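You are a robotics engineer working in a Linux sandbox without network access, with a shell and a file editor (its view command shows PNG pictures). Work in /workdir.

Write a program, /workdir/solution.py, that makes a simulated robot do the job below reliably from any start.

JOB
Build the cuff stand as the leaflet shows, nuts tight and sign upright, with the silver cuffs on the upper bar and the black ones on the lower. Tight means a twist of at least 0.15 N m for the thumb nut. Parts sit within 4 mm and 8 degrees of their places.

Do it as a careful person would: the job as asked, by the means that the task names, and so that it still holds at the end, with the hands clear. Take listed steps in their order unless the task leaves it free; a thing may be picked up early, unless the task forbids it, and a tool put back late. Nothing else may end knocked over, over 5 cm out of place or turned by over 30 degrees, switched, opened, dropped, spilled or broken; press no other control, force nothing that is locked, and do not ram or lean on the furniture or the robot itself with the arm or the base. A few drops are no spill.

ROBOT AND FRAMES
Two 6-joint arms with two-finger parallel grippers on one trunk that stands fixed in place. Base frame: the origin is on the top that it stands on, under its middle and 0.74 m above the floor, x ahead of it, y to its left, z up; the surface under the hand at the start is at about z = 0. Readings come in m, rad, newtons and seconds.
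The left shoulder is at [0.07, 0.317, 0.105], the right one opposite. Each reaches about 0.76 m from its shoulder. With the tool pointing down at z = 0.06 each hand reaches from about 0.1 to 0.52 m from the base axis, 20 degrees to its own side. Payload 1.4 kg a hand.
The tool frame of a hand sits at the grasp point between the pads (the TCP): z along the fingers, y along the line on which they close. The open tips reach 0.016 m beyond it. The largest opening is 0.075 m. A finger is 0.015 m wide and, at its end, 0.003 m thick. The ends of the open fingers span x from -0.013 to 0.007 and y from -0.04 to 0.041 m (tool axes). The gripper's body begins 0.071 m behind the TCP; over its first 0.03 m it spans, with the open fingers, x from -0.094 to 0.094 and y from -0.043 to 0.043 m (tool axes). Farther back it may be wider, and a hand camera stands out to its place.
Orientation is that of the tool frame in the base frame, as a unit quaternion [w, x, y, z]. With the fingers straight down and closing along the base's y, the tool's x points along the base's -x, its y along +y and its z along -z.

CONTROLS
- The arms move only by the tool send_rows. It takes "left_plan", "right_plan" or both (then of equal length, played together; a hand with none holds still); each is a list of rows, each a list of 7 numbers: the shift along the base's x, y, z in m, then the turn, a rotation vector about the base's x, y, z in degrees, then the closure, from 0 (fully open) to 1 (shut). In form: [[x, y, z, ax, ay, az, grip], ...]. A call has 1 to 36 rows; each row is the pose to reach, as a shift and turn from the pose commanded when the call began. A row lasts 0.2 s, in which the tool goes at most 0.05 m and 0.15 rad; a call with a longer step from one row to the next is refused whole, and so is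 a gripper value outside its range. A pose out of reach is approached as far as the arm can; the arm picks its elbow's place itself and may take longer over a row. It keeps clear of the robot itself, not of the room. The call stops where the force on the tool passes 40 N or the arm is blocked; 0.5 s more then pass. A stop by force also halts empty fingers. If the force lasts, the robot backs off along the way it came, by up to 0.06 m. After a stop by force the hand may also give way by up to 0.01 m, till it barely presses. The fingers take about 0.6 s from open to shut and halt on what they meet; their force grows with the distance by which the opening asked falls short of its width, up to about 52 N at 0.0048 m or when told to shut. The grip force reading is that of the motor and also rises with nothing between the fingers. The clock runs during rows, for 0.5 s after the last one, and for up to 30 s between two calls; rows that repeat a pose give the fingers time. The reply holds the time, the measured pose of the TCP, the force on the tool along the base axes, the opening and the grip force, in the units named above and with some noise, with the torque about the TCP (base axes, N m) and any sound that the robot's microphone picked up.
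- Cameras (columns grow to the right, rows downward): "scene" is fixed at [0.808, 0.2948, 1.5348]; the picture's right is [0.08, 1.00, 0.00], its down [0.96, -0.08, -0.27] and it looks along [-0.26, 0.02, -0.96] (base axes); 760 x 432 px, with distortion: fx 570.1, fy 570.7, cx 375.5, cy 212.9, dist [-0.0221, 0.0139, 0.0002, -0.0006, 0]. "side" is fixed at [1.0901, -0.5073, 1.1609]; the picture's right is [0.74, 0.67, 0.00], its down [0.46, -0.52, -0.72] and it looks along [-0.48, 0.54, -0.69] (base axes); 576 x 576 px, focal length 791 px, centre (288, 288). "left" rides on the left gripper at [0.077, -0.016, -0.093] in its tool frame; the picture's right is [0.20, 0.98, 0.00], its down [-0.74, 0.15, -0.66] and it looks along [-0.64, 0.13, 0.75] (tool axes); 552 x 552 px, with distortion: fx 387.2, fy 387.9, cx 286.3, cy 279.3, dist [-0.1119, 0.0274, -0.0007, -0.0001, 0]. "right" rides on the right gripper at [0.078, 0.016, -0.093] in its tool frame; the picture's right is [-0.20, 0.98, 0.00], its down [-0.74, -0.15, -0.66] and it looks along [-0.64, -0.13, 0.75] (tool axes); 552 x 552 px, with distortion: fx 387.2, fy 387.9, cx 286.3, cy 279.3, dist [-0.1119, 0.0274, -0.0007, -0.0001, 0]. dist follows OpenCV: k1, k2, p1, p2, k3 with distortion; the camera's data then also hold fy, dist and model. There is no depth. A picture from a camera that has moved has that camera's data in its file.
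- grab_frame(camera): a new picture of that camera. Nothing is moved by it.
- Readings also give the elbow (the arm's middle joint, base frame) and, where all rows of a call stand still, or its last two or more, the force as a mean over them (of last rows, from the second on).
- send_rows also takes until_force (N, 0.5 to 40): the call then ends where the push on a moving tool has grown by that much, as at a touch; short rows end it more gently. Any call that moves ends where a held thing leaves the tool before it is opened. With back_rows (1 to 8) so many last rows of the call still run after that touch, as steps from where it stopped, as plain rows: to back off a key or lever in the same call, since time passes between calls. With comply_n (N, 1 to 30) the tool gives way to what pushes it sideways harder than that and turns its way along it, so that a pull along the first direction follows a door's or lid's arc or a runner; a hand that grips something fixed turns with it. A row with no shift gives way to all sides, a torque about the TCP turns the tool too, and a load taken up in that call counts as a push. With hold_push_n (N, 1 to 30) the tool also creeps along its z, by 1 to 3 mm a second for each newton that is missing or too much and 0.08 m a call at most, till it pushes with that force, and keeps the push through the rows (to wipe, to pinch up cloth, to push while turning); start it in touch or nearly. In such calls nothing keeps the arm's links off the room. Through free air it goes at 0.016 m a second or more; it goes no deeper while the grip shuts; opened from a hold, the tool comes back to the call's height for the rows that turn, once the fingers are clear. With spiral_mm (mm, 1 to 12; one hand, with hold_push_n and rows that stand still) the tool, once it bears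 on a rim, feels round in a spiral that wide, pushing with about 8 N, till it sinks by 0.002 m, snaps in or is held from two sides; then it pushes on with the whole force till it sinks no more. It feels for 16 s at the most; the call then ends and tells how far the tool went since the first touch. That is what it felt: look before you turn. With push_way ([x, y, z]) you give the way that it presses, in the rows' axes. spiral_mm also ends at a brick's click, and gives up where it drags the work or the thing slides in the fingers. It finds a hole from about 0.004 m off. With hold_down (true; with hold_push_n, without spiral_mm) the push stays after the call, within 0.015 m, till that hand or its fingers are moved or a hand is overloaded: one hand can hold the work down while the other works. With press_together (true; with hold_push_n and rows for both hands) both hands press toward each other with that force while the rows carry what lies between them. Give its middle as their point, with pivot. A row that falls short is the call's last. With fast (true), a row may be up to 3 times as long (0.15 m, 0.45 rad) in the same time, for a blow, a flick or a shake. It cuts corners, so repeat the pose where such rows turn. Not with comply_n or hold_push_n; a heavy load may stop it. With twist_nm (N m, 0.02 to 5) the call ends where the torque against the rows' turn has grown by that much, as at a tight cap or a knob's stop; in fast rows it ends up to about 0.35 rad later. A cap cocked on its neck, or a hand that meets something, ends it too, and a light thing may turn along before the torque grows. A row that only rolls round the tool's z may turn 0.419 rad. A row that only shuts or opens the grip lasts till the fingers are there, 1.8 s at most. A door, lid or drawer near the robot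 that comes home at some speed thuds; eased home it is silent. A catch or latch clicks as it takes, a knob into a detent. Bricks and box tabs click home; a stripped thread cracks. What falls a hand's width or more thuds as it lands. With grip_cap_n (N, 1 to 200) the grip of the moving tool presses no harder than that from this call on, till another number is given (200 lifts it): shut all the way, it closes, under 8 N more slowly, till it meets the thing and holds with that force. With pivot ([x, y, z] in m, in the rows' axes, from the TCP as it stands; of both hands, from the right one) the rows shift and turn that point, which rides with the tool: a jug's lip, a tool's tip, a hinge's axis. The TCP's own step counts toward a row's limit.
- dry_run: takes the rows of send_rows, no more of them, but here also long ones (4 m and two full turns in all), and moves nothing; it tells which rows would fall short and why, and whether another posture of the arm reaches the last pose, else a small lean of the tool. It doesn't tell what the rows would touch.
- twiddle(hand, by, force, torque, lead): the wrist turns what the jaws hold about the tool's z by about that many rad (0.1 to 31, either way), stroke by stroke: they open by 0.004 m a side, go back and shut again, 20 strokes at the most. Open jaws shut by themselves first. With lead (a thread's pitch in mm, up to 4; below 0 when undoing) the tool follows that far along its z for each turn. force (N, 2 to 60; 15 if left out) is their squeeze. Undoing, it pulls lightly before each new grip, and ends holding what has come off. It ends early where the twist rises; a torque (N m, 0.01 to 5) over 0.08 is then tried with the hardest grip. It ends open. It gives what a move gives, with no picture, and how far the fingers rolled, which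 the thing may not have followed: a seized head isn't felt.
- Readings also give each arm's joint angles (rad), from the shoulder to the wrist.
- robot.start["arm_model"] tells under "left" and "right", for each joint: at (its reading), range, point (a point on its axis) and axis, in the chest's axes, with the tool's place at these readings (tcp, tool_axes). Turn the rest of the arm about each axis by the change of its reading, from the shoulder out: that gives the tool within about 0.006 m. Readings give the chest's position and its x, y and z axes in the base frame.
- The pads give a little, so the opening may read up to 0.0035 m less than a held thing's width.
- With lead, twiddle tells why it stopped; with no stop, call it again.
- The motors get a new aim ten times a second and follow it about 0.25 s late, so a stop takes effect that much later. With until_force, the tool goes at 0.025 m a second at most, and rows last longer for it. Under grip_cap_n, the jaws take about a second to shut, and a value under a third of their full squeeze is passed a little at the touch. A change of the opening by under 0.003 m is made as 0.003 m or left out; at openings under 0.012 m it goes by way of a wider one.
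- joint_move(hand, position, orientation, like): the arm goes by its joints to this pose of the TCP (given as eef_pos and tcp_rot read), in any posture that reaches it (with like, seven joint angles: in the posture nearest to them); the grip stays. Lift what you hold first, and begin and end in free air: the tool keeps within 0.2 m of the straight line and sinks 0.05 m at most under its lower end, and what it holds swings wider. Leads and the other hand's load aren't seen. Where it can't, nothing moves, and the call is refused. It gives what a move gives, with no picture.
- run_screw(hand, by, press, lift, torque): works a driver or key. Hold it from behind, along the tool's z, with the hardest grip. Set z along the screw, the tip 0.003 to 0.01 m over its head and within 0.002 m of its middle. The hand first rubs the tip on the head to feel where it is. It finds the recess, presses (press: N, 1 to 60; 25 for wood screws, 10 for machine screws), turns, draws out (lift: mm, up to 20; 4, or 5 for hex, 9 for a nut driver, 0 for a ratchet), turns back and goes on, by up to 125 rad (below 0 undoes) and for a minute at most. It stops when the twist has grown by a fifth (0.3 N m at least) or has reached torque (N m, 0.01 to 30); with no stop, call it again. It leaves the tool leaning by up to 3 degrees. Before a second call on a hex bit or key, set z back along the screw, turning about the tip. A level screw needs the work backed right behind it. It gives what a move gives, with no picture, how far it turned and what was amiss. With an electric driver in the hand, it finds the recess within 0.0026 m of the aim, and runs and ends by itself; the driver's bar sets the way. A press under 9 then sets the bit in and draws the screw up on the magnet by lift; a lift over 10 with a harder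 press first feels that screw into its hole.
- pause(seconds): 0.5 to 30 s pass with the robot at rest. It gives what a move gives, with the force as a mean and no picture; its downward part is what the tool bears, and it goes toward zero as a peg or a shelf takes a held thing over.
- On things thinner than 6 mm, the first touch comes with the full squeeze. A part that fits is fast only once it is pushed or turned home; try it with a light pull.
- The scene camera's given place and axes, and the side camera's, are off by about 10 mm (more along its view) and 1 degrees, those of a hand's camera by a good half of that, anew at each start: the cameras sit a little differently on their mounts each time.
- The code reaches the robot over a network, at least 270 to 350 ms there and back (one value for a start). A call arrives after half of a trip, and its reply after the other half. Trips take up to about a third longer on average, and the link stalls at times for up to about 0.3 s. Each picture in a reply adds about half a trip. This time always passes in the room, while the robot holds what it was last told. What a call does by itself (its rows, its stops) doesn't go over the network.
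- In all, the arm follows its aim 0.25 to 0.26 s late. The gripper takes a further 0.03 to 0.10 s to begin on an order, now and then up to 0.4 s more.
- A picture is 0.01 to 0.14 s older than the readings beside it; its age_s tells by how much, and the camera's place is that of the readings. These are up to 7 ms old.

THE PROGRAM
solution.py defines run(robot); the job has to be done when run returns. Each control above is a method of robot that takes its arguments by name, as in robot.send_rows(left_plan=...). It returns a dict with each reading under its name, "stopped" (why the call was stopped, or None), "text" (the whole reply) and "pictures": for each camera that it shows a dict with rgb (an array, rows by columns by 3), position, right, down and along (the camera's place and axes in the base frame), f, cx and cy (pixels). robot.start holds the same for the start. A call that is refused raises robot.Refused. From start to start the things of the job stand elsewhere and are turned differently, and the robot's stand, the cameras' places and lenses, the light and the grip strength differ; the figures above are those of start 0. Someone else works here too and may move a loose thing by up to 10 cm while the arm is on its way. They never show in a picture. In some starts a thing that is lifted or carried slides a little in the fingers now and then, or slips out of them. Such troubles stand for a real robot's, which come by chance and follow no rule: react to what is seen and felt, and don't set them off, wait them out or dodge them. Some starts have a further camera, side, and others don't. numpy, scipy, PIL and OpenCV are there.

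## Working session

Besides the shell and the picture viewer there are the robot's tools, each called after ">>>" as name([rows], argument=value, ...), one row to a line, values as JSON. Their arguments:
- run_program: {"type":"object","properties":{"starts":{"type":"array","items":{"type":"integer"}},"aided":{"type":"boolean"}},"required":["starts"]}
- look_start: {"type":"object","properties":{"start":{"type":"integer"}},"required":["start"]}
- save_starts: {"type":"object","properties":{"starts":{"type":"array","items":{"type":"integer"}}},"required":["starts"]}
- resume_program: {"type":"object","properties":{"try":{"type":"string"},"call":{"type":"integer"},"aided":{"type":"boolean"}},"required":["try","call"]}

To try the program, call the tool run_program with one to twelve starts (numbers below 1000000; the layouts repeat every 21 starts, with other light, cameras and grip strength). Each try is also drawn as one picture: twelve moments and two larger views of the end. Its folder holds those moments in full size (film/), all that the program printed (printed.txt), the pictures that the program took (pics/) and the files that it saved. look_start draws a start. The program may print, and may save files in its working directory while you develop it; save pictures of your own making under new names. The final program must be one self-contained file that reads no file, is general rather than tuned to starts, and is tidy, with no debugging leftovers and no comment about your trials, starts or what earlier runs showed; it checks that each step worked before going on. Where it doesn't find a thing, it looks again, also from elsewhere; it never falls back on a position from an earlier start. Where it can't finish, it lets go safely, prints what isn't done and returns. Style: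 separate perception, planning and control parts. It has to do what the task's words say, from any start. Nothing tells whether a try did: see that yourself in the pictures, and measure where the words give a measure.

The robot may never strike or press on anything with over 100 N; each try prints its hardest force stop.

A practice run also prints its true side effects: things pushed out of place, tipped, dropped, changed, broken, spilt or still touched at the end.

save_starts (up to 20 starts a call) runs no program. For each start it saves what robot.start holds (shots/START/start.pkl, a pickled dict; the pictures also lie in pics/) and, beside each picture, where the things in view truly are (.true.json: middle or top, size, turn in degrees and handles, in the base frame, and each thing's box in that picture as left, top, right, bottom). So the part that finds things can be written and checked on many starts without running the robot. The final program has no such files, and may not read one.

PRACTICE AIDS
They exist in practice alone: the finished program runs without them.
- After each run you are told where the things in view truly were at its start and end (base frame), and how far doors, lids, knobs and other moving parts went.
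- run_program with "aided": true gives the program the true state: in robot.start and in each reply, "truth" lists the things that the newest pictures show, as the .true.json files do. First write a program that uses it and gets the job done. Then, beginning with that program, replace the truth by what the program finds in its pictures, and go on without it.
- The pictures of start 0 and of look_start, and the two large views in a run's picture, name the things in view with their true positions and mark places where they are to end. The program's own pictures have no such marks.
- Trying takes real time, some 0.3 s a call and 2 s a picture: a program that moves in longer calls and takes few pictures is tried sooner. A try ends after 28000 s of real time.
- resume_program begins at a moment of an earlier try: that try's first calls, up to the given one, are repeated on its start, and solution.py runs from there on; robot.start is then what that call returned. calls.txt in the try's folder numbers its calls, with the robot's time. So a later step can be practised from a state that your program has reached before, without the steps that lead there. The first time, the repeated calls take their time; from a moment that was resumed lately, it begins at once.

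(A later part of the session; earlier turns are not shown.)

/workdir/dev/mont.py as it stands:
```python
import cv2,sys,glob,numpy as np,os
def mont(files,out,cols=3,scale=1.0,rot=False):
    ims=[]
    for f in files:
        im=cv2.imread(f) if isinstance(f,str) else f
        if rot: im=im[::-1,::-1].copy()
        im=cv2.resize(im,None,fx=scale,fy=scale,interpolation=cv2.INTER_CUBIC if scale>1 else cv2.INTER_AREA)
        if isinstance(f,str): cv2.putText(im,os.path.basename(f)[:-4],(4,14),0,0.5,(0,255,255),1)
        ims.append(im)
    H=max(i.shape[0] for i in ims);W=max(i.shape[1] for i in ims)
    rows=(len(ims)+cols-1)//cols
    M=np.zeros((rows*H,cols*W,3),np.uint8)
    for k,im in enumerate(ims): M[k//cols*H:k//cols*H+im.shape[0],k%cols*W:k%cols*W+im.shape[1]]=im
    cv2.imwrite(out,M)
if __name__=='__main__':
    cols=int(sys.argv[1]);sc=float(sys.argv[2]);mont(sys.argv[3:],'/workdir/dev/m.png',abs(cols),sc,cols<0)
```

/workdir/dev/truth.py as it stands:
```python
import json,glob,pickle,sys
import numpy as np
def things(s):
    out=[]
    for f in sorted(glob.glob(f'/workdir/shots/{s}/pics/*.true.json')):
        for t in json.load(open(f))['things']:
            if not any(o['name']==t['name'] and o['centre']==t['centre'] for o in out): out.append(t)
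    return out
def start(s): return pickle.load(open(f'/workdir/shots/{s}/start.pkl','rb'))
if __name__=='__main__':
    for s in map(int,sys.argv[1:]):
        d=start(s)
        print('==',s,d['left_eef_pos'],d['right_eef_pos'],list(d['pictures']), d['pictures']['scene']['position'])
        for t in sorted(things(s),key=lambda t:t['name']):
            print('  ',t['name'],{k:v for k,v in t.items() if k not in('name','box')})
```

View /workdir/dev/m.png

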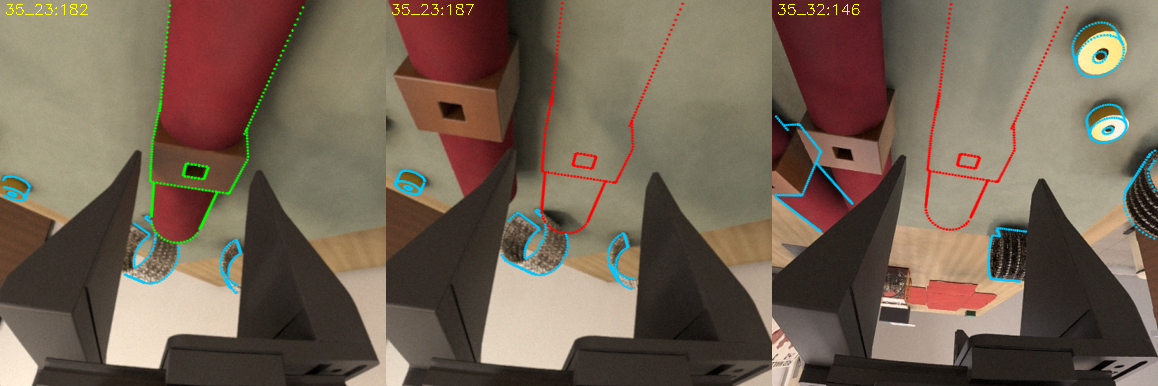

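```bash
cd /workdir && grep -E "find sign|find board|see sign|PIC" runs/035_start30/log.txt | sed -E 's/ +/ /g; s/share/sh/' | cut -c1-62 | awk '/PIC/{p=$2;next}{print p":"$0}' | head -42 | paste - - | cut -c1-150; python3 dev/ov.py 35_30 3 .7 $(grep -E "see sign's|PIC" runs/035_start30/log.txt | awk '/PIC/{p=$2;next}{print p}' | uniq | head -3)
```

```text
: find board 0.43 [0.38 0.38] 91	: find sign's holder 0.37 [0.53 0.17] 0
19: see sign's holder False sh 0.40 n 55 off [ 5.6 21.5 20.4 -10.	21: see sign's holder True sh 0.61 n 79 off [31.1 1.7 13.6 -1.3 1
21: see sign False sh 0.28 n 96 off [-0.2 -0.5 -0.9 -0.1 -0.4 -0.	33: find sign's holder 0.37 [0.51 0.5 ] 130
36: see sign's holder False sh 0.37 n 132 off [-10.4 17. -13.5 10	38: see sign's holder False sh 0.22 n 87 off [-0.6 -5.2 0.2 -0. 0
40: find sign's holder 0.37 [0.51 0. ] 100	43: see sign's holder False sh 0.40 n 76 off [ 6.4 25.1 -1.3 0.2 
45: see sign's holder False sh 0.42 n 71 off [ 6.9 25.2 -1.4 0.2 	51: find sign's holder 0.36 [0.51 0.15] 0
56: see sign's holder False sh 0.31 n 128 off [-14.5 10.3 2.7 -6.	58: see sign's holder False sh 0.46 n 82 off [ 17.4 -2.1 42.1 0.5
60: find sign's holder 0.40 [0.51 0.28] 0	67: see sign's holder False sh 0.39 n 154 off [26.5 -4. 21.9 -1.5
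69: see sign's holder False sh 0.45 n 155 off [ 25.9 -11.1 16.9 -	69: find sign's holder 0.36 [0.5 0.77] 160
72: see sign's holder False sh 0.33 n 66 off [ 11.5 -24. 0.7 -0.1	74: see sign's holder False sh 0.25 n 91 off [ 3.9 -25.6 1. -0.1 
76: find sign's holder 0.38 [0.51 0.03] 110	79: see sign's holder False sh 0.74 n 130 off [-27.8 -10.1 21.4 3
81: see sign's holder False sh 0.42 n 65 off [ -6.8 -12.3 0.6 -0.	87: find sign's holder 0.36 [0.51 0.15] 0
90: see sign's holder False sh 0.27 n 153 off [-13. 4.8 2. -0.4 -	92: see sign's holder False sh 0.27 n 78 off [-17. 28.8 13. -41.1
94: find sign's holder 0.43 [0.51 0.38] 40	97: see sign's holder False sh 0.03 n 152 off [-2.5 2. -0. 0. 0. 
99: see sign's holder False sh 0.12 n 122 off [-14.2 18.1 8.3 -4.	101: find sign's holder 0.31 [0.51 0.41] 0
106: see sign's holder True sh 0.58 n 109 off [-16.2 5.7 -14.6 -2.	106: see sign False sh 0.07 n 99 off [ 3.7 -0.1 -0.4 0.2 -0.1 0.1]
108: see sign's holder False sh 0.30 n 97 off [-10.5 0.2 4.7 -0.7 	110: see sign's holder False sh 0.20 n 150 off [3.2 1.7 1.5 1.7 9.
112: find sign's holder 0.35 [0.51 0.28] 0	119: see sign's holder False sh 0.37 n 88 off [ 21.5 -17.8 26.7 0.
121: see sign's holder False sh 0.40 n 80 off [ 26.9 -19.8 25.9 7.	123: find sign's holder 0.37 [0.5 0.56] 60
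130: see sign's holder False sh 0.04 n 123 off [-1. -1.1 -0.1 0. 0	132: see sign's holder False sh 0.06 n 123 off [ 1.2 4.8 0.1 0. -0
132: find sign's holder 0.36 [0.51 0.35] 120	135: see sign's holder False sh 0.30 n 77 off [ -7.9 -18.2 16.5 -2
```

View /workdir/dev/m.png

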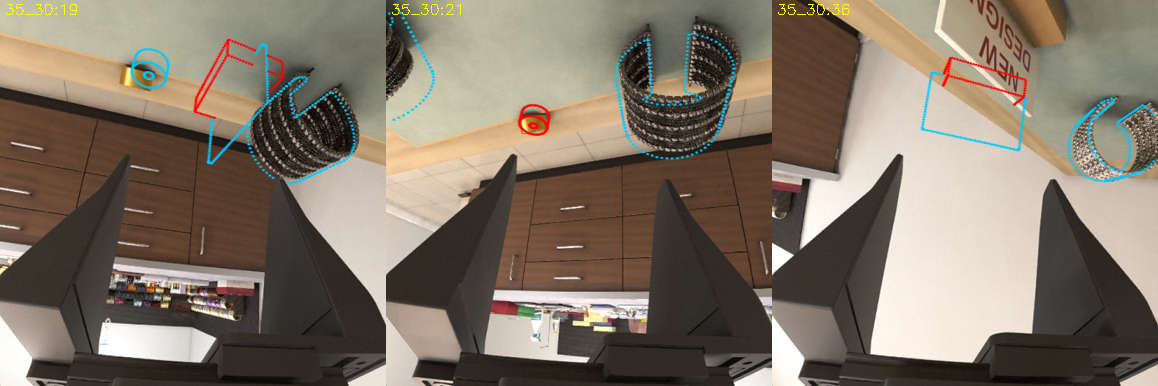

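```bash
cd /workdir && cat dev/t15.py; cat runs/03[45]_start*/log.txt | grep -E "^      see .* (True|False) share" | grep -v "share 0.00" | python3 -c "
import sys,re,collections,numpy as np
D=collections.defaultdict(list)
for l in sys.stdin:
    m=re.match(r' +see (.*) (True|False) share (\S+) n (\d+)',l)
    if m[2]=='True': D[m[1]].append(float(m[3]))
for k,v in D.items(): print(k,len(v),np.percentile(v,[0,1,5,25,50]).round(2))"
```

```text
import os; os.environ['OMP_NUM_THREADS']=os.environ['OPENBLAS_NUM_THREADS']='1'
import sys; sys.path[:0]=['/workdir/src','/workdir/dev']
import e3_finding; from e3_finding import *
from truth import start,things
import time
def read_pose(reply, side='left'): return pose(reply[f'{side}_eef_pos'], Rotation.from_quat(np.roll(reply[f'{side}_tcp_rot'], -1)).as_matrix())
for s in map(int,sys.argv[1:]):
    class R: pass
    r=R(); d=r.start=start(s); t0=time.time(); arm=Arm(d['arm_model']['left'],np.array(d['chest position'])); b=Belief(arm,arm.backward(read_pose(d)),read_pose(d,'right')); F=[]
    e3_finding.note_find=lambda n,f:F.append((n,f)); sc=Scout(r,b); pic=Picture(d['pictures']['scene']); sc.search(pic,b.scene); o='%2d'%s; B=F[0][1].T
    for n,f in F:
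        o+=' %s %.0f'%(n[:3],f.score*100)
        if 'holder' in n: o+=str(np.round((inverse(B)@f.T)[:2,3]*1000-[70,-95]).astype(int))+'%.0f'%(heading(f.T[:3,0])/DEG); 
    v=sc.overview(pic,b.scene,[x for x in b.things() if x is not b.board]); o+=' /%.0f'%(100*v.find(HOLDER,B,[]).score)
    print(o,'%.0fs'%(time.time()-t0),flush=True)
base 382 [0.62 0.79 0.83 0.9  0.94]
tall post 121 [0.65 0.66 0.72 0.8  0.85]
short post 113 [0.63 0.64 0.67 0.73 0.8 ]
silver cuff 36 [0.64 0.64 0.7  0.81 0.87]
sign's holder 30 [0.58 0.58 0.58 0.6  0.78]
sign 98 [0.79 0.83 0.86 0.91 0.98]
nut 44 [0.84 0.85 0.87 0.91 0.93]
bar 268 [0.74 0.82 0.86 0.88 0.9 ]
black cuff 36 [0.6  0.62 0.68 0.79 0.85]
```

View /workdir/shots/30/pics/000_scene.png

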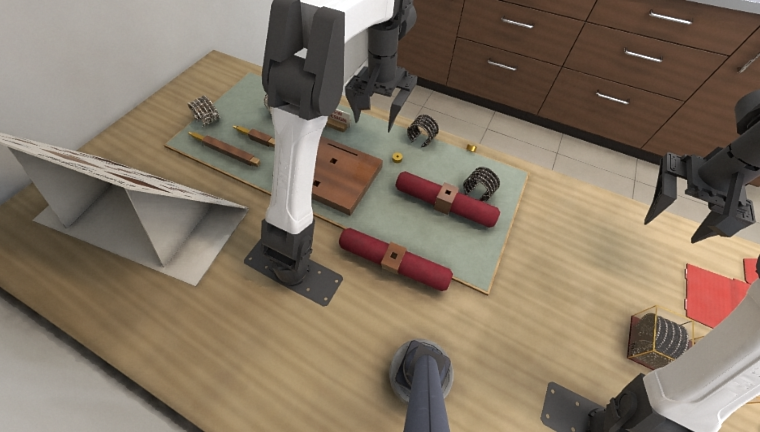

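```bash
cd /workdir && wc -l src/*.py
```

```text
   233 src/a_geometry.py
   163 src/b_arm.py
   242 src/c_vision.py
   220 src/d_parts.py
    98 src/e2_eyes.py
   244 src/e3_finding.py
   174 src/e_belief.py
   500 src/f_planning.py
   115 src/g_control.py
   376 src/h_skills.py
   238 src/i_job.py
  2603 total
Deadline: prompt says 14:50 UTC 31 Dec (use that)
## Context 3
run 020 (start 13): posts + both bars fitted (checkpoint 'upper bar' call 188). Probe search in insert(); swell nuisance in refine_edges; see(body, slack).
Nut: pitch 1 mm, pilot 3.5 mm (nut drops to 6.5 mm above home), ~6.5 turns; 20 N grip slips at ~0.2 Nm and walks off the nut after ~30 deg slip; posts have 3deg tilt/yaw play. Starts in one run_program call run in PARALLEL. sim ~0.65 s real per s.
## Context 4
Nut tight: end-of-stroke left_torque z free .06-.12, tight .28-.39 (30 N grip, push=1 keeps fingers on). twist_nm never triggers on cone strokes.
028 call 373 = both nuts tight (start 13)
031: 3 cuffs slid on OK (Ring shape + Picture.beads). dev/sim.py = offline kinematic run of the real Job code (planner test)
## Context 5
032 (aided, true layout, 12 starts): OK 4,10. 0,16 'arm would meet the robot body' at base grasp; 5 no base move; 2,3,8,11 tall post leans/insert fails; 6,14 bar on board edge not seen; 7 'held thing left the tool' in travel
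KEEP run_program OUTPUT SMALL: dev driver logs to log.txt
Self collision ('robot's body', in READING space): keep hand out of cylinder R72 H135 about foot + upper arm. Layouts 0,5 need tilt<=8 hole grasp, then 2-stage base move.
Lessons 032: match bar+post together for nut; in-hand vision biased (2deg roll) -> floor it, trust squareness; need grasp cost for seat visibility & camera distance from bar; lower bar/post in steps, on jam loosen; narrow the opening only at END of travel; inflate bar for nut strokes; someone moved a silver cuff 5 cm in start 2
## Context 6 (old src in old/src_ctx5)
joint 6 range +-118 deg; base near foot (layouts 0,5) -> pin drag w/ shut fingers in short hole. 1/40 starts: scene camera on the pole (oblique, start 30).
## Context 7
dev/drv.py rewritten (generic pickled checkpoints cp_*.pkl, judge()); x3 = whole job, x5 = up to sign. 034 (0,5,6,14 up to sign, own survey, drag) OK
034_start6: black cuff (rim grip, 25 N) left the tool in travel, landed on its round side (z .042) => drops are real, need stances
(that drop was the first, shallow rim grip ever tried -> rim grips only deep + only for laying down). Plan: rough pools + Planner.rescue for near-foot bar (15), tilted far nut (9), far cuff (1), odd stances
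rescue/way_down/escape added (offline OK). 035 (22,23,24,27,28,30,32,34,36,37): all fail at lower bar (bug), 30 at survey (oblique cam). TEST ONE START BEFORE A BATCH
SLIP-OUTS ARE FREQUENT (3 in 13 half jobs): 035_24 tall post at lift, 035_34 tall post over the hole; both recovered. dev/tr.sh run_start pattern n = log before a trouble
```

```bash
cd /workdir && cat src/h_skills.py
```

```text
from g_control import *  # dev


# ----------------------------------------------------------------------------------------------
# Control: the skills, each of which looks before it acts and checks afterwards
# ----------------------------------------------------------------------------------------------

# Places (mm) to try around the aim: along the hand camera's view, where it is least sure, and across.
PROBES = np.array([(0, 0), (-2, 0), (2, 0), (0, 1.5), (0, -1.5), (-4, 0), (4, 0), (0, 0), (-2, 1.5), (2, -1.5), (2, 1.5),
                   (-2, -1.5)])
NUT_OPENING = 0.035
STIFF, TIGHT = 0.12, 0.3  # N m beyond the wrist's own friction


class Worker:
    def __init__(self, robot):
        arm = Arm(robot.start['arm_model']['left'], np.array(robot.start['chest position']))
        self.belief = Belief(arm, arm.backward(read_pose(robot.start)), read_pose(robot.start, 'right'))
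        self.eyes, self.scout = Eyes(robot, self.belief), Scout(robot, self.belief)
        self.planner, self.hand = Planner(self.belief), Hand(robot, self.belief)
        self.held = self.grasp = None
        self.way_out, self.out_opening = [], None

    # Getting about

    def held_balls(self):
        if self.held:
            return np.c_[carry(self.held.T, self.held.kind.balls[:, :3]), self.held.kind.balls[:, 3]]

    def tool_for(self, T, seat=None):
        """The tool's pose that puts the held part at T, in the world or on a seat."""
        return (T if seat is None else self.belief.where(seat) @ T) @ inverse(self.held.T)

    def travel(self, posture, opening=None):
        if np.isnan(posture).any():
            raise Trouble('a pose is out of reach')
        route = self.planner.route(self.hand.posture, posture, max(self.belief.opening, opening or 0), self.held_balls())
        self.way_out = []
        self.hand.trim *= 0
        self.hand.follow(route, opening=opening)

    def come_near(self, T, opening=None):
        """Travels to where work among the things begins, and makes sure that none has been moved to there."""
        self.travel(self.hand.posture_for(T), opening)
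        self.scout.notice_moves()
        for body in self.belief.stock:
            if body.state == SIGHTED and apart(body.T, T)[0] < 0.2:
                raise Trouble(f'the {body.name} seems to have been moved')

    def back_out(self):
        """After trouble: forgets a part that has been lost, and goes back the way the hand came."""
        hand, way = self.hand, self.way_out
        if self.held:
            hand.grip(0, hand.squeeze)
            if self.belief.opening < 0.3 * self.grasp.width:
                self.scout.give_up_on(self.held)
                self.held, self.belief.load = None, 0.0
        if way:
            nearest = np.argmin([np.dot(apart(hand.T, T), (1, 0.1)) for T in way])
            self.way_out = []
            hand.line(*way[nearest:], opening=None if self.held else self.out_opening)
        if self.held is self.belief.base:
            self.release_base(self.belief.where(self.held))

    # Looking

    def look(self, *bodies):
        """Takes a picture, learns the arm's errors from it, and tells for each body whether it shows."""
        belief, eyes = self.belief, self.eyes
        eyes.snap()
        if not self.held and belief.opening > 0.03:
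            eyes.see_fingers()
        if belief.base.state == SURE and belief.base not in bodies and eyes.share_in_view(belief.base) > 0.15:
            eyes.see(belief.base)
        return [eyes.see(body) for body in bodies]

    def look_toward(self, point, distance, body=None):
        self.travel(self.planner.viewpoint(point, self.hand.posture, distance, body, self.held_balls()))
        self.look()

    def look_at(self, body, distance=0.2):
        self.look_toward(carry(self.belief.where(body), body.kind.shape.corners.mean(0)), distance, body)

    def look_at_seat(self, seat, degrees):
        """Looks at a seat, or at its post and bar, which may have shifted in their play by about so much."""
        belief = self.belief
        post = seat.parent if seat.kind is BAR else seat
        parts = [post, *(body for body in belief.things() if body.kind is BAR and body.parent is post)]
        if isinstance(post.kind, Post):
            for body in parts:
                belief.loosen(body, spread(0.05, degrees if body is post else (0, 0, degrees)))
        return any(self.look(*parts[::-1]))

    def distrust(self, body, complaint):
        """A thing is not as it was believed to be, so it has to be looked for anew."""
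        self.belief.loosen(body, level_spread(self.belief.where(body), (12, 12, 0), (0, 0, 5)))
        body.state = SIGHTED
        raise Trouble(complaint)

    # Taking and letting go

    def grab(self, body, grasp):
        """Closes the fingers on a part."""
        belief, hand = self.belief, self.hand
        if self.held:
            raise Trouble(f'the {self.held.name} is still in the hand')
        self.come_near(belief.where(body) @ grasp.T @ shift(z=-BACK_OFF), grasp.opening)
        self.look()
        if not self.eyes.see_lying(body):
            self.distrust(belief.holder if body.parent is belief.holder else body, f'the {body.name} is not where it was')
        if not self.planner.can_take(body, grasp):
            raise Trouble(f'the {body.name} lies otherwise than it seemed')
        self.way_out, self.out_opening = [hand.wanted], grasp.opening
        hand.settle(belief.where(body) @ grasp.T @ shift(z=-0.02), 1.5 * MM, 1)
        hand.line(belief.where(body) @ grasp.T)
        hand.grip(0, body.kind.squeeze)
        if not -0.005 < belief.opening - grasp.width < 0.002:
            self.distrust(body, f'the fingers did not close on the {body.name}')
        belief.attach(body, belief.hand)
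        self.held, self.grasp, belief.load = body, grasp, body.kind.weight
        belief.loosen(body, self.in_fingers((0.5, 3, 0.5), (3, 0.5, 3)))
        self.square(1)

    def take(self, body, grasp):
        """Grips a part, lifts it a little, and sees how it sits in the fingers."""
        self.grab(body, grasp)
        self.way_out = [shift(z=LIFT) @ self.hand.wanted]
        self.hand.line(*self.way_out)
        self.look()
        self.check_hold()

    def square(self, degrees):
        """Takes in that closing has brought the held part square between the pads, to within so much."""
        frame = self.belief.between(self.belief.hand, self.held) @ self.grasp.T
        self.belief.observe(frame, pose(), np.linalg.inv(spread((500, 0.4, 500), (degrees, 500, degrees))))

    def in_fingers(self, shifts_mm, turns_deg):
        """A spread of the held part that is given in the tool's axes."""
        A = adjoint(inverse(self.held.T))
        return A @ spread(shifts_mm, turns_deg) @ A.T

    def check_hold(self):
        """Finds in the last picture how the held part sits, allowing for a slide."""
        self.belief.loosen(self.held, self.in_fingers((0.15, 0.1, 0.15), (0.1, 0.2, 0.1)))
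        if not any(self.eyes.see(self.held, self.in_fingers((4 * k, 0.3, 4 * k), (k, 6 * k, k))) for k in (1, 3)):
            raise Trouble(f'the {self.held.name} does not show in the fingers')
        if self.held.kind.flat:
            self.square(0.35)

    def let_go(self, T, covariance, seat=None):
        """Opens the fingers a little, leaving the part at T, and backs them away."""
        belief, hand, body = self.belief, self.hand, self.held
        self.held, belief.load = None, 0.0
        belief.place(body, T, covariance, seat)
        self.way_out, self.out_opening = [hand.wanted @ shift(z=-0.035)], min(self.grasp.width + LET_GO, FULL_OPENING)
        hand.grip(self.out_opening)
        hand.line(*self.way_out)

    def set_down(self, way):
        hand, body = self.hand, self.held
        self.come_near(self.tool_for(way[0]))
        self.look()
        self.check_hold()
        self.way_out = [hand.wanted]
        hand.settle(self.tool_for(shift(z=0.005) @ way[-1]), 1.5 * MM, 1)
        hand.line(self.tool_for(shift(z=-0.001) @ way[-1]))
        self.let_go(way[-1], level_spread(way[-1], (2.5, 2.5, 0.3), (0.3, 0.3, 3)))
        self.look()
        if not self.eyes.see_lying(body):
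            self.distrust(body, f'the {body.name} is not where it was put')

    def put_back(self):
        """Frees the hand: the sign goes back into its holder, another part to a free place."""
        belief = self.belief
        if self.held is belief.sign:
            self.insert(belief.holder, self.way_on(belief.holder, INTO_HOLDER))
            self.let_go(INTO_HOLDER[-1], SIGN.play, belief.holder)
        elif self.held:
            self.set_down(self.planner.lay_down(self.held, self.grasp))

    # Moving the base

    def dip_into_base(self, grasp, aside=0.0):
        """Lowers the fingertips into the base's holes, so far aside from the aim; tells how deep they are."""
        hand, base = self.hand, self.belief.base
        aim = grasp.T @ shift(x=aside)
        for height in (0.004, -0.008):
            if not self.look(base)[0]:
                self.distrust(base, 'the base is not where it was')
            self.way_out, self.out_opening = [shift(z=0.03) @ base.T @ aim], grasp.opening
            (hand.settle if height > 0 else hand.line)(shift(z=height) @ base.T @ aim)
        print('sunk', (base.T @ aim - hand.T)[2, 3])  # dev
        return (base.T @ aim - hand.T)[2, 3]

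    def drag_base(self, plan):
        hand, base = self.hand, self.belief.base
        self.come_near(shift(z=0.03) @ base.T @ plan.grasp.T, 0.0)
        if self.dip_into_base(plan.grasp) < 0.003:
            raise Trouble('the fingertips did not get into the hole of the base')
        start, pull, moved = hand.T, (plan.way[-1] - plan.way[0])[:3, 3], 0
        for lead in (0.02 * unit(pull) + 0.002 * Z, 0):
            hand.line(pose(pull - moved + lead) @ hand.wanted)
            moved = (hand.T - start)[:3, 3] * [1, 1, 0]
        print('dragged', moved, pull)  # dev
        hand.line(pose(moved) @ start)
        self.release_base(pose(moved) @ base.T)

    def carry_base(self, plan):
        belief, hand, base, grasp = self.belief, self.hand, self.belief.base, plan.grasp
        self.come_near(shift(z=0.03) @ base.T @ grasp.T, grasp.opening)
        for aside in (0, 0, 1.5 * MM, -1.5 * MM):
            self.dip_into_base(grasp, aside)
            hand.grip(0, BASE.squeeze)
            if abs(belief.opening - grasp.width) < 0.003:
                break
            hand.line(*self.way_out, opening=grasp.opening)
        else:
            raise Trouble('the fingertips did not get into the holes of the base')
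        belief.attach(base, belief.hand)
        self.held, self.grasp, belief.load = base, grasp, BASE.weight
        tools = [self.tool_for(T) for T in plan.way]
        self.way_out = tools[-2::-1]
        hand.line(tools[1])
        hand.line(*tools[2:-1], pace=0.5)
        hand.line(shift(z=0.001) @ tools[-1])
        self.release_base(plan.way[-1])

    def release_base(self, T):
        """Takes the fingertips out of the base, which stands at about T, and finds it anew."""
        belief, hand, base = self.belief, self.hand, self.belief.base
        if self.held:
            self.held, belief.load = None, 0.0
            hand.line(shift(z=-0.001) @ hand.wanted, opening=HOLE_OPENING)
        level = shift(*T[:2, 3], BOARD_TOP) @ turn(Z, heading(T[:3, 0])) @ BASE.rest
        belief.place(base, level, spread((4, 4, 0.3), (0.2, 0.2, 3)))
        self.way_out = []
        hand.line(shift(z=0.04) @ hand.wanted)
        if not self.look(base)[0]:
            self.distrust(base, 'the base is not where it was put')

    # Fitting parts; ways are in the seat's axes

    def way_on(self, seat, way):
        """That twin of a way which suits the held part as it sits in the fingers."""
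        at = self.belief.where(seat)
        return inverse(at) @ self.planner.way_for(self.held, [at @ way @ twin for twin in self.held.kind.twins])

    def shortfall(self, seat, place):
        """How far the held part is from a place on the seat."""
        return (inverse(self.belief.where(seat)) @ self.belief.where(self.held) - place)[:3, 3]

    def sight_in(self, seat, degrees=0.2):
        """Looks at the held part and its seat together."""
        seen = self.look_at_seat(seat, degrees)
        self.check_hold()
        return seen

    def approach(self, seat, way):
        """Brings the held part to the start of its way."""
        self.come_near(self.tool_for(way[0], seat))
        if not self.sight_in(seat, 1):
            self.distrust(seat if seat.parent is None else self.belief.base, f'the {seat.name} is not where it was')
        self.planner.way_for(self.held, [self.belief.where(seat) @ way])
        self.out_opening = None

    def line_up(self, seat, place, within):
        """Brings the held part to a place in free air; tells whether it is seen to be there."""
        for _ in range(3):
            self.hand.settle(self.tool_for(place, seat), 0.6 * within, 2)
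            self.sight_in(seat)
            print('off', self.shortfall(seat, place) * 1000, motion_between(self.belief.where(seat) @ place, self.belief.where(self.held))[3:] / DEG)  # dev
            if np.linalg.norm(self.shortfall(seat, place)) < within:
                return True
        return False

    def insert(self, seat, way):
        """Lowers the held part into or over its seat, trying places around the aim till it enters."""
        hand, (above, near, _, home) = self.hand, way[:4]
        travel = near[2, 3] - home[2, 3] - 0.003
        probe = min(0.005, travel + 0.0005)
        self.approach(seat, way)
        across = unit((inverse(self.belief.where(seat)) @ hand.T)[:3, 1] * [1, 1, 0])
        for ahead, aside in 0.7 * PROBES[:, ::-1] if self.held.kind is SIGN else PROBES:
            off = pose((ahead * np.cross(Z, across) + aside * across) * MM)
            self.way_out = [self.tool_for(off @ above, seat)]
            self.line_up(seat, off @ near, 1.5 * MM)
            inside = shift(z=-0.003 - probe) @ off @ near
            hand.line(self.tool_for(inside, seat), pace=0.1)
            print('entered', ahead, aside, self.shortfall(seat, inside) * 1000)  # dev
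            if self.shortfall(seat, inside)[2] < probe / 2 and self.push_home(seat, off @ home) < max(travel / 2, 0.002):
                return
            hand.line(self.tool_for(shift(z=0.002) @ off @ near, seat))
        raise Trouble(f'the {self.held.name} does not go in')

    def push_home(self, seat, home):
        """Lowers a part that has entered by small steps, stopping where it sticks; tells how high it has stayed."""
        height = self.shortfall(seat, home)[2]
        for _ in range(2):
            for aim in np.linspace(height, -0.003, int(max(height, 0) / 0.009) + 2)[1:]:
                self.hand.line(self.tool_for(shift(z=aim) @ home, seat), pace=0.2)
                if self.shortfall(seat, home)[2] > aim + 0.004:
                    break
            self.sight_in(seat, 0.5)
            height = self.shortfall(seat, home)[2]
            print('home', self.shortfall(seat, home) * 1000)  # dev
            if height < 0.002:
                break
        self.hand.line(self.tool_for(shift(z=height - 0.001) @ home, seat))
        return height

    def slide_on(self, bar, way):
        """Slides the held cuff over the end of a bar to its place, and lowers it till it hangs."""
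        self.approach(bar, way)
        self.way_out = [self.tool_for(place, bar) for place in way[3::-1]]
        for place in way[1:3]:
            if not self.line_up(bar, place, 0.0025):
                raise Trouble(f'the {self.held.name} does not slide on')
        self.hang(bar, way)

    def hang(self, bar, way):
        self.line_up(bar, way[-2], 0.0017)
        self.hand.line(self.tool_for(way[-1], bar), pace=0.1)

    def start_thread(self, post, way):
        self.hand.line(*(self.tool_for(place, post) for place in way[4:]), pace=0.6, push=2)

    def screw_down(self, nut, post):
        """Turns a nut down its stud, stroke by stroke, till it sits on the bar and bears the twist."""
        belief, hand = self.belief, self.hand
        (stroke, door), twists, stiff = self.planner.nut_stroke(nut), [], False
        descent = shift(z=-PITCH * MM * (len(stroke) - 1) * STROKE_STEP / (2 * np.pi))
        home = (post.kind.body + BAR_WIDTH + NUT_HEIGHT / 2) * MM

        def tools(first, last):
            return pose(belief.where(nut)[:3, 3]) @ stroke[np.linspace(first, last, abs(last - first) // 3 + 2, dtype=int)]

        def find_nut(degrees):
            belief.loosen(nut, spread((0.15, 0.15, 0.5), 0.1))
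            self.look_at_seat(post, degrees)
            if not self.eyes.see(nut, spread((3, 3, 2), 2)):
                raise Trouble(f'the {nut.name} does not show on its stud')

        self.travel(hand.posture_for(tools(door, door)[0] @ shift(z=-0.03)), NUT_OPENING)
        find_nut(1)
        self.way_out, self.out_opening = [*tools(0, door), hand.wanted], NUT_OPENING
        hand.line(tools(door, door)[0])
        hand.line(*tools(door, 0), pace=0.95)
        for count in range(round(1.5 * THREAD * MM / -descent[2, 3])):
            if stiff or count % 4 == 0:
                find_nut(1)
                print('STROKE', count, nut.T[:3, 3] * 1000, home, np.round(twists, 2))  # dev
                hand.line(tools(0, 0)[0])
            down = nut.T[2, 3] < home + 0.002
            if down and (stiff or not twists) and self.bears_twist(belief.where(nut)[:3, 3], twists):
                break
            hand.squeeze = NUT.squeeze
            hand.line(*tools(0, len(stroke) - 1), pace=0.95, opening=0, push=1)
            twists.append(hand.reply['left_torque'][2])
            stiff = twists[-1] > np.median(twists) + STIFF or nut.T[2, 3] < home - 0.001
            nut.T = nut.T if stiff else descent @ nut.T
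            hand.line(*tools(len(stroke) - 1, 0), pace=0.95, opening=NUT_OPENING)
        else:
            raise Trouble(f'the {nut.name} does not get tight')
        hand.line(*tools(0, door), pace=0.95, opening=NUT_OPENING)
        hand.line(hand.wanted @ shift(z=-0.03))

    def bears_twist(self, centre, free_twists):
        """With the hardest grip, twists the nut on by small steps; tells whether it has stood firm."""
        hand, friction = self.hand, np.median(free_twists) if len(free_twists) > 3 else 0.1
        hand.grip(0)
        for _ in range(12):
            hand.line(pose(centre) @ turn(Z, -2 * DEG) @ pose(-centre) @ hand.wanted)
            if hand.reply['left_torque'][2] > friction + TIGHT:
                return True
        hand.grip(NUT_OPENING)
        return False
```

```bash
cd /workdir && cat src/i_job.py
```

```text
from h_skills import *  # dev


# ----------------------------------------------------------------------------------------------
# The job. Each step can be begun again after trouble, and goes on from how things then stand
# ----------------------------------------------------------------------------------------------

TRIES = 6
LOOKOUTS = [(0.3, -0.22, 0), (0.3, 0.28, 0), (0.33, 0.03, 0)]  # spots to look toward, from the arm's foot
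PLACE_TOLERANCE, TURN_TOLERANCE = 0.004, 8 * DEG


class Job(Worker):
    def __init__(self, robot):
        super().__init__(robot)
        self.first_picture = Picture(robot.start['pictures']['scene'])
        self.fitted = {'base': self.belief.base}

    # Knowing where things are

    def survey(self):
        self.scout.search(self.first_picture, self.belief.scene)
        posture = self.hand.posture
        self.hand.follow([np.r_[max(posture[0], -20 * DEG), posture[1:]]], pace=0.6)
        self.take_stock()

    def take_stock(self):
        """Makes sure of where each loose thing lies, looking from place after place for what is missing."""
        belief, scout = self.belief, self.scout
        self.confirm_sighted()
        scout.mistakes = []
        for strictness, lookout in itertools.product((1, 0.55), LOOKOUTS):
            if scout.missing():
                self.look_toward(belief.arm.foot + lookout, 0.3)
                scout.search(scout.scene_picture(), belief.scene, strictness)
                scout.search(self.eyes.picture, belief.camera, strictness)
                self.confirm_sighted()
        for body in scout.missing():
            if body is not belief.holder or belief.sign.parent is body:
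                raise Trouble(f'a {body.name} is nowhere to be found')

    def confirm_sighted(self):
        """Takes a closer look at all that was only sighted; at the base first, which tells the arm's errors best."""
        belief = self.belief
        while belief.base.state != MISSING:
            waiting = [body for body in belief.stock if body.state == SIGHTED]
            if not waiting:
                break
            body = min(waiting, key=lambda body: (body is not belief.base, apart(belief.where(body), self.hand.T)[0]))
            for distance in (0.22, 0.19):
                if body.state == SIGHTED:
                    self.look_at(body, distance)
                    self.recognise(body)
            if body.state == SIGHTED:
                self.scout.give_up_on(body)
            for other in waiting if belief.base.state == SURE else []:
                close = other.state == SIGHTED and apart(belief.where(other), belief.where(belief.camera))[0] < 0.3
                if close and self.eyes.share_in_view(other) > 0.85:
                    self.recognise(other)

    def recognise(self, body):
        sign = self.belief.sign
        if self.eyes.recognise(body) and (sign.parent is not body or body.kind is BASE or self.eyes.see(sign)):
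            body.state = SURE

    def loose(self, kind):
        return [body for body in self.belief.things() if body.kind is kind and body not in self.fitted.values()]

    # Getting ready

    def place_base(self):
        planner = self.planner
        for _ in range(4):
            self.take_stock()
            if planner.handy(self.belief.base.T):
                return
            plan = planner.base_move()
            if plan.grasp:
                return self.carry_base(plan)
            self.drag_base(planner.base_drag())
        raise Trouble('there is no way to turn the base')

    def shift_part(self, body, plan):
        self.take(body, plan.grasp)
        self.set_down(plan.way)

    def make_room(self):
        """Lays aside the parts that are hard to get at, or will be once the stand has grown."""
        base, planner = self.belief.base, self.planner
        self.take_stock()
        last_steps = {step.kind: (ways, built) for step, ways, built in imagined(base.T) if step.kind is not SIGN}
        for kind, (ways, built) in last_steps.items():
            for body in self.loose(kind):
                later = planner.room(body).plus(built)
                if planner.take_strain(body, later) > 5:
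                    plan = planner.regrasp(kind, body.T, ways, planner.room(body), later)
                    plan = plan if plan.cost < 7 else min(plan, planner.rescue(body, later), key=lambda plan: plan.cost)
                    print('aside', body.name, planner.take_strain(body, later), plan.cost)  # dev
                    if plan.grasp:
                        self.shift_part(body, plan)

    # The leaflet's steps

    def fetch(self, step):
        """Takes up a part for the step in a grasp that serves it, if need be by laying it down once."""
        belief, planner = self.belief, self.planner
        for turn_count in range(4):
            self.take_stock()
            ways = [belief.where(self.fitted[step.seat]) @ step.way @ twin for twin in step.kind.twins]
            parts = [(body, belief.where(body), planner.room(body)) for body in self.loose(step.kind)]
            plan, body = best_of((planner.transfer(step.kind, T, ways, room), body) for body, T, room in parts)
            print('direct', plan.cost)  # dev
            if step.kind is not SIGN and plan.cost > 4 + 3 * turn_count:
                detour, other = best_of((planner.regrasp(step.kind, T, ways, room, room), body) for body, T, room in parts)
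                print('detour', detour.cost)  # dev
                if not (plan.grasp or detour.grasp):
                    detour, other = best_of((planner.rescue(body, room), body) for body, _, room in parts)
                    print('detour rescue', detour.cost)  # dev
                if detour.cost + 1 < plan.cost:
                    self.shift_part(other, detour)
                    continue
            if plan.grasp:
                return self.take(body, plan.grasp)
            break
        raise Trouble(f'there is no way to take the {step.name}')

    def put_on(self, step):
        seat = self.fitted[step.seat]
        if not (self.held and self.held.kind is step.kind):
            self.fetch(step)
        way = self.way_on(seat, step.way)
        (self.slide_on if isinstance(step.kind, Cuff) else self.insert)(seat, way)
        if step.kind is NUT:
            self.start_thread(seat, way)
        self.leave_on(step)

    def leave_on(self, step):
        self.fitted[step.name] = self.held
        self.let_go(step.way[-1], step.kind.play, self.fitted[step.seat])

    def misfit(self, step):
        """How far a fitted part is seen to be from its place, as a share of what the job allows."""
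        body, seat = self.fitted[step.name], self.fitted[step.seat]
        for distance in (None, 0.17, 0.22):
            if distance:
                self.look_at(body, distance)
            self.look_at_seat(seat, 0.5)
            if self.eyes.share_in_view(body) > 0.2 and self.eyes.see(body, spread((6, 6, 8), 8)):
                break
        else:
            self.scout.give_up_on(self.fitted.pop(step.name))
            raise Trouble(f'the {step.name} is not on the stand')
        body.state, off = SURE, motion_between(step.way[-1], body.T)
        print('fitted', off * np.repeat([1000, 57.3], 3))  # dev
        if isinstance(step.kind, Cuff):
            return max(abs(off[0]) / PLACE_TOLERANCE, abs(off[3]) / TURN_TOLERANCE)
        if np.hypot(*off[:2]) > 0.006:
            self.belief.attach(self.fitted.pop(step.name), None)
            raise Trouble(f'the {step.name} has missed its place')
        return 0.0 if step.kind is NUT else off[2] / PLACE_TOLERANCE

    def adjust(self, step):
        """Takes hold of a part that sits amiss, and puts it right."""
        belief, body, seat = self.belief, self.fitted[step.name], self.fitted[step.seat]
        ways = [belief.where(seat) @ step.way[-2:]]
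        plan = self.planner.transfer(step.kind, belief.where(body), ways, self.planner.room(body))
        if not plan.grasp:
            raise Trouble(f'the {step.name} sits amiss and is out of reach')
        self.grab(body, plan.grasp)
        try:
            self.sight_in(seat, 0.5)
            self.hang(seat, step.way) if isinstance(step.kind, Cuff) else self.push_home(seat, step.way[-1])
        finally:
            self.leave_on(step)

    def fit(self, step):
        if step.name not in self.fitted:
            self.put_on(step)
        for allowed in (0.65, 0.65, 1.0):
            if self.misfit(step) < allowed:
                break
            self.adjust(step)
        else:
            raise Trouble(f'the {step.name} does not sit right')
        if step.kind is NUT:
            self.screw_down(self.fitted[step.name], self.fitted[step.seat])

    def inspect(self):
        """Looks once more at the parts that no nut holds, and puts right what has shifted."""
        for step in LEAFLET[::-1]:
            if step.kind is SIGN or isinstance(step.kind, Cuff):
                self.fit(step)

    # The whole

    def steps(self):
        return [('finding the parts', self.survey), ('placing the base', self.place_base), ('making room', self.make_room),
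                *((step.name, functools.partial(self.fit, step)) for step in LEAFLET), ('last check', self.inspect)]

    def recover(self):
        self.back_out()
        try:
            self.put_back()
        except Trouble:
            self.back_out()

    def attempt(self, name, action):
        """Tries a step till it has worked; tells whether it has."""
        for count in range(TRIES):
            try:
                if count:
                    self.recover()
                action()
                return True
            except Trouble as trouble:
                print(f'{name}: {trouble}')
                import traceback, sys; traceback.print_exc(file=sys.stdout)  # dev
        return False

    def withdraw(self):
        """Frees the hand and raises it, well away from the stand."""
        self.recover()
        base = self.belief.base
        right_of_arm = base.T is not None and base.T[1, 3] < self.belief.arm.foot[1]
        self.travel(np.r_[(-35 if right_of_arm else 45) * DEG, Router.RAISED[1:]])

    def do(self):
        """Does the job as far as it can; gives the names of the steps that are not done."""
        steps = self.steps()
        while steps and self.attempt(*steps[0]):
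            del steps[0]
        self.attempt('withdrawing', self.withdraw)
        return [name for name, _ in steps]


def run(robot):
    undone = Job(robot).do()
    print('Not done: ' + ', '.join(undone) if undone else 'The cuff stand is built.')
```

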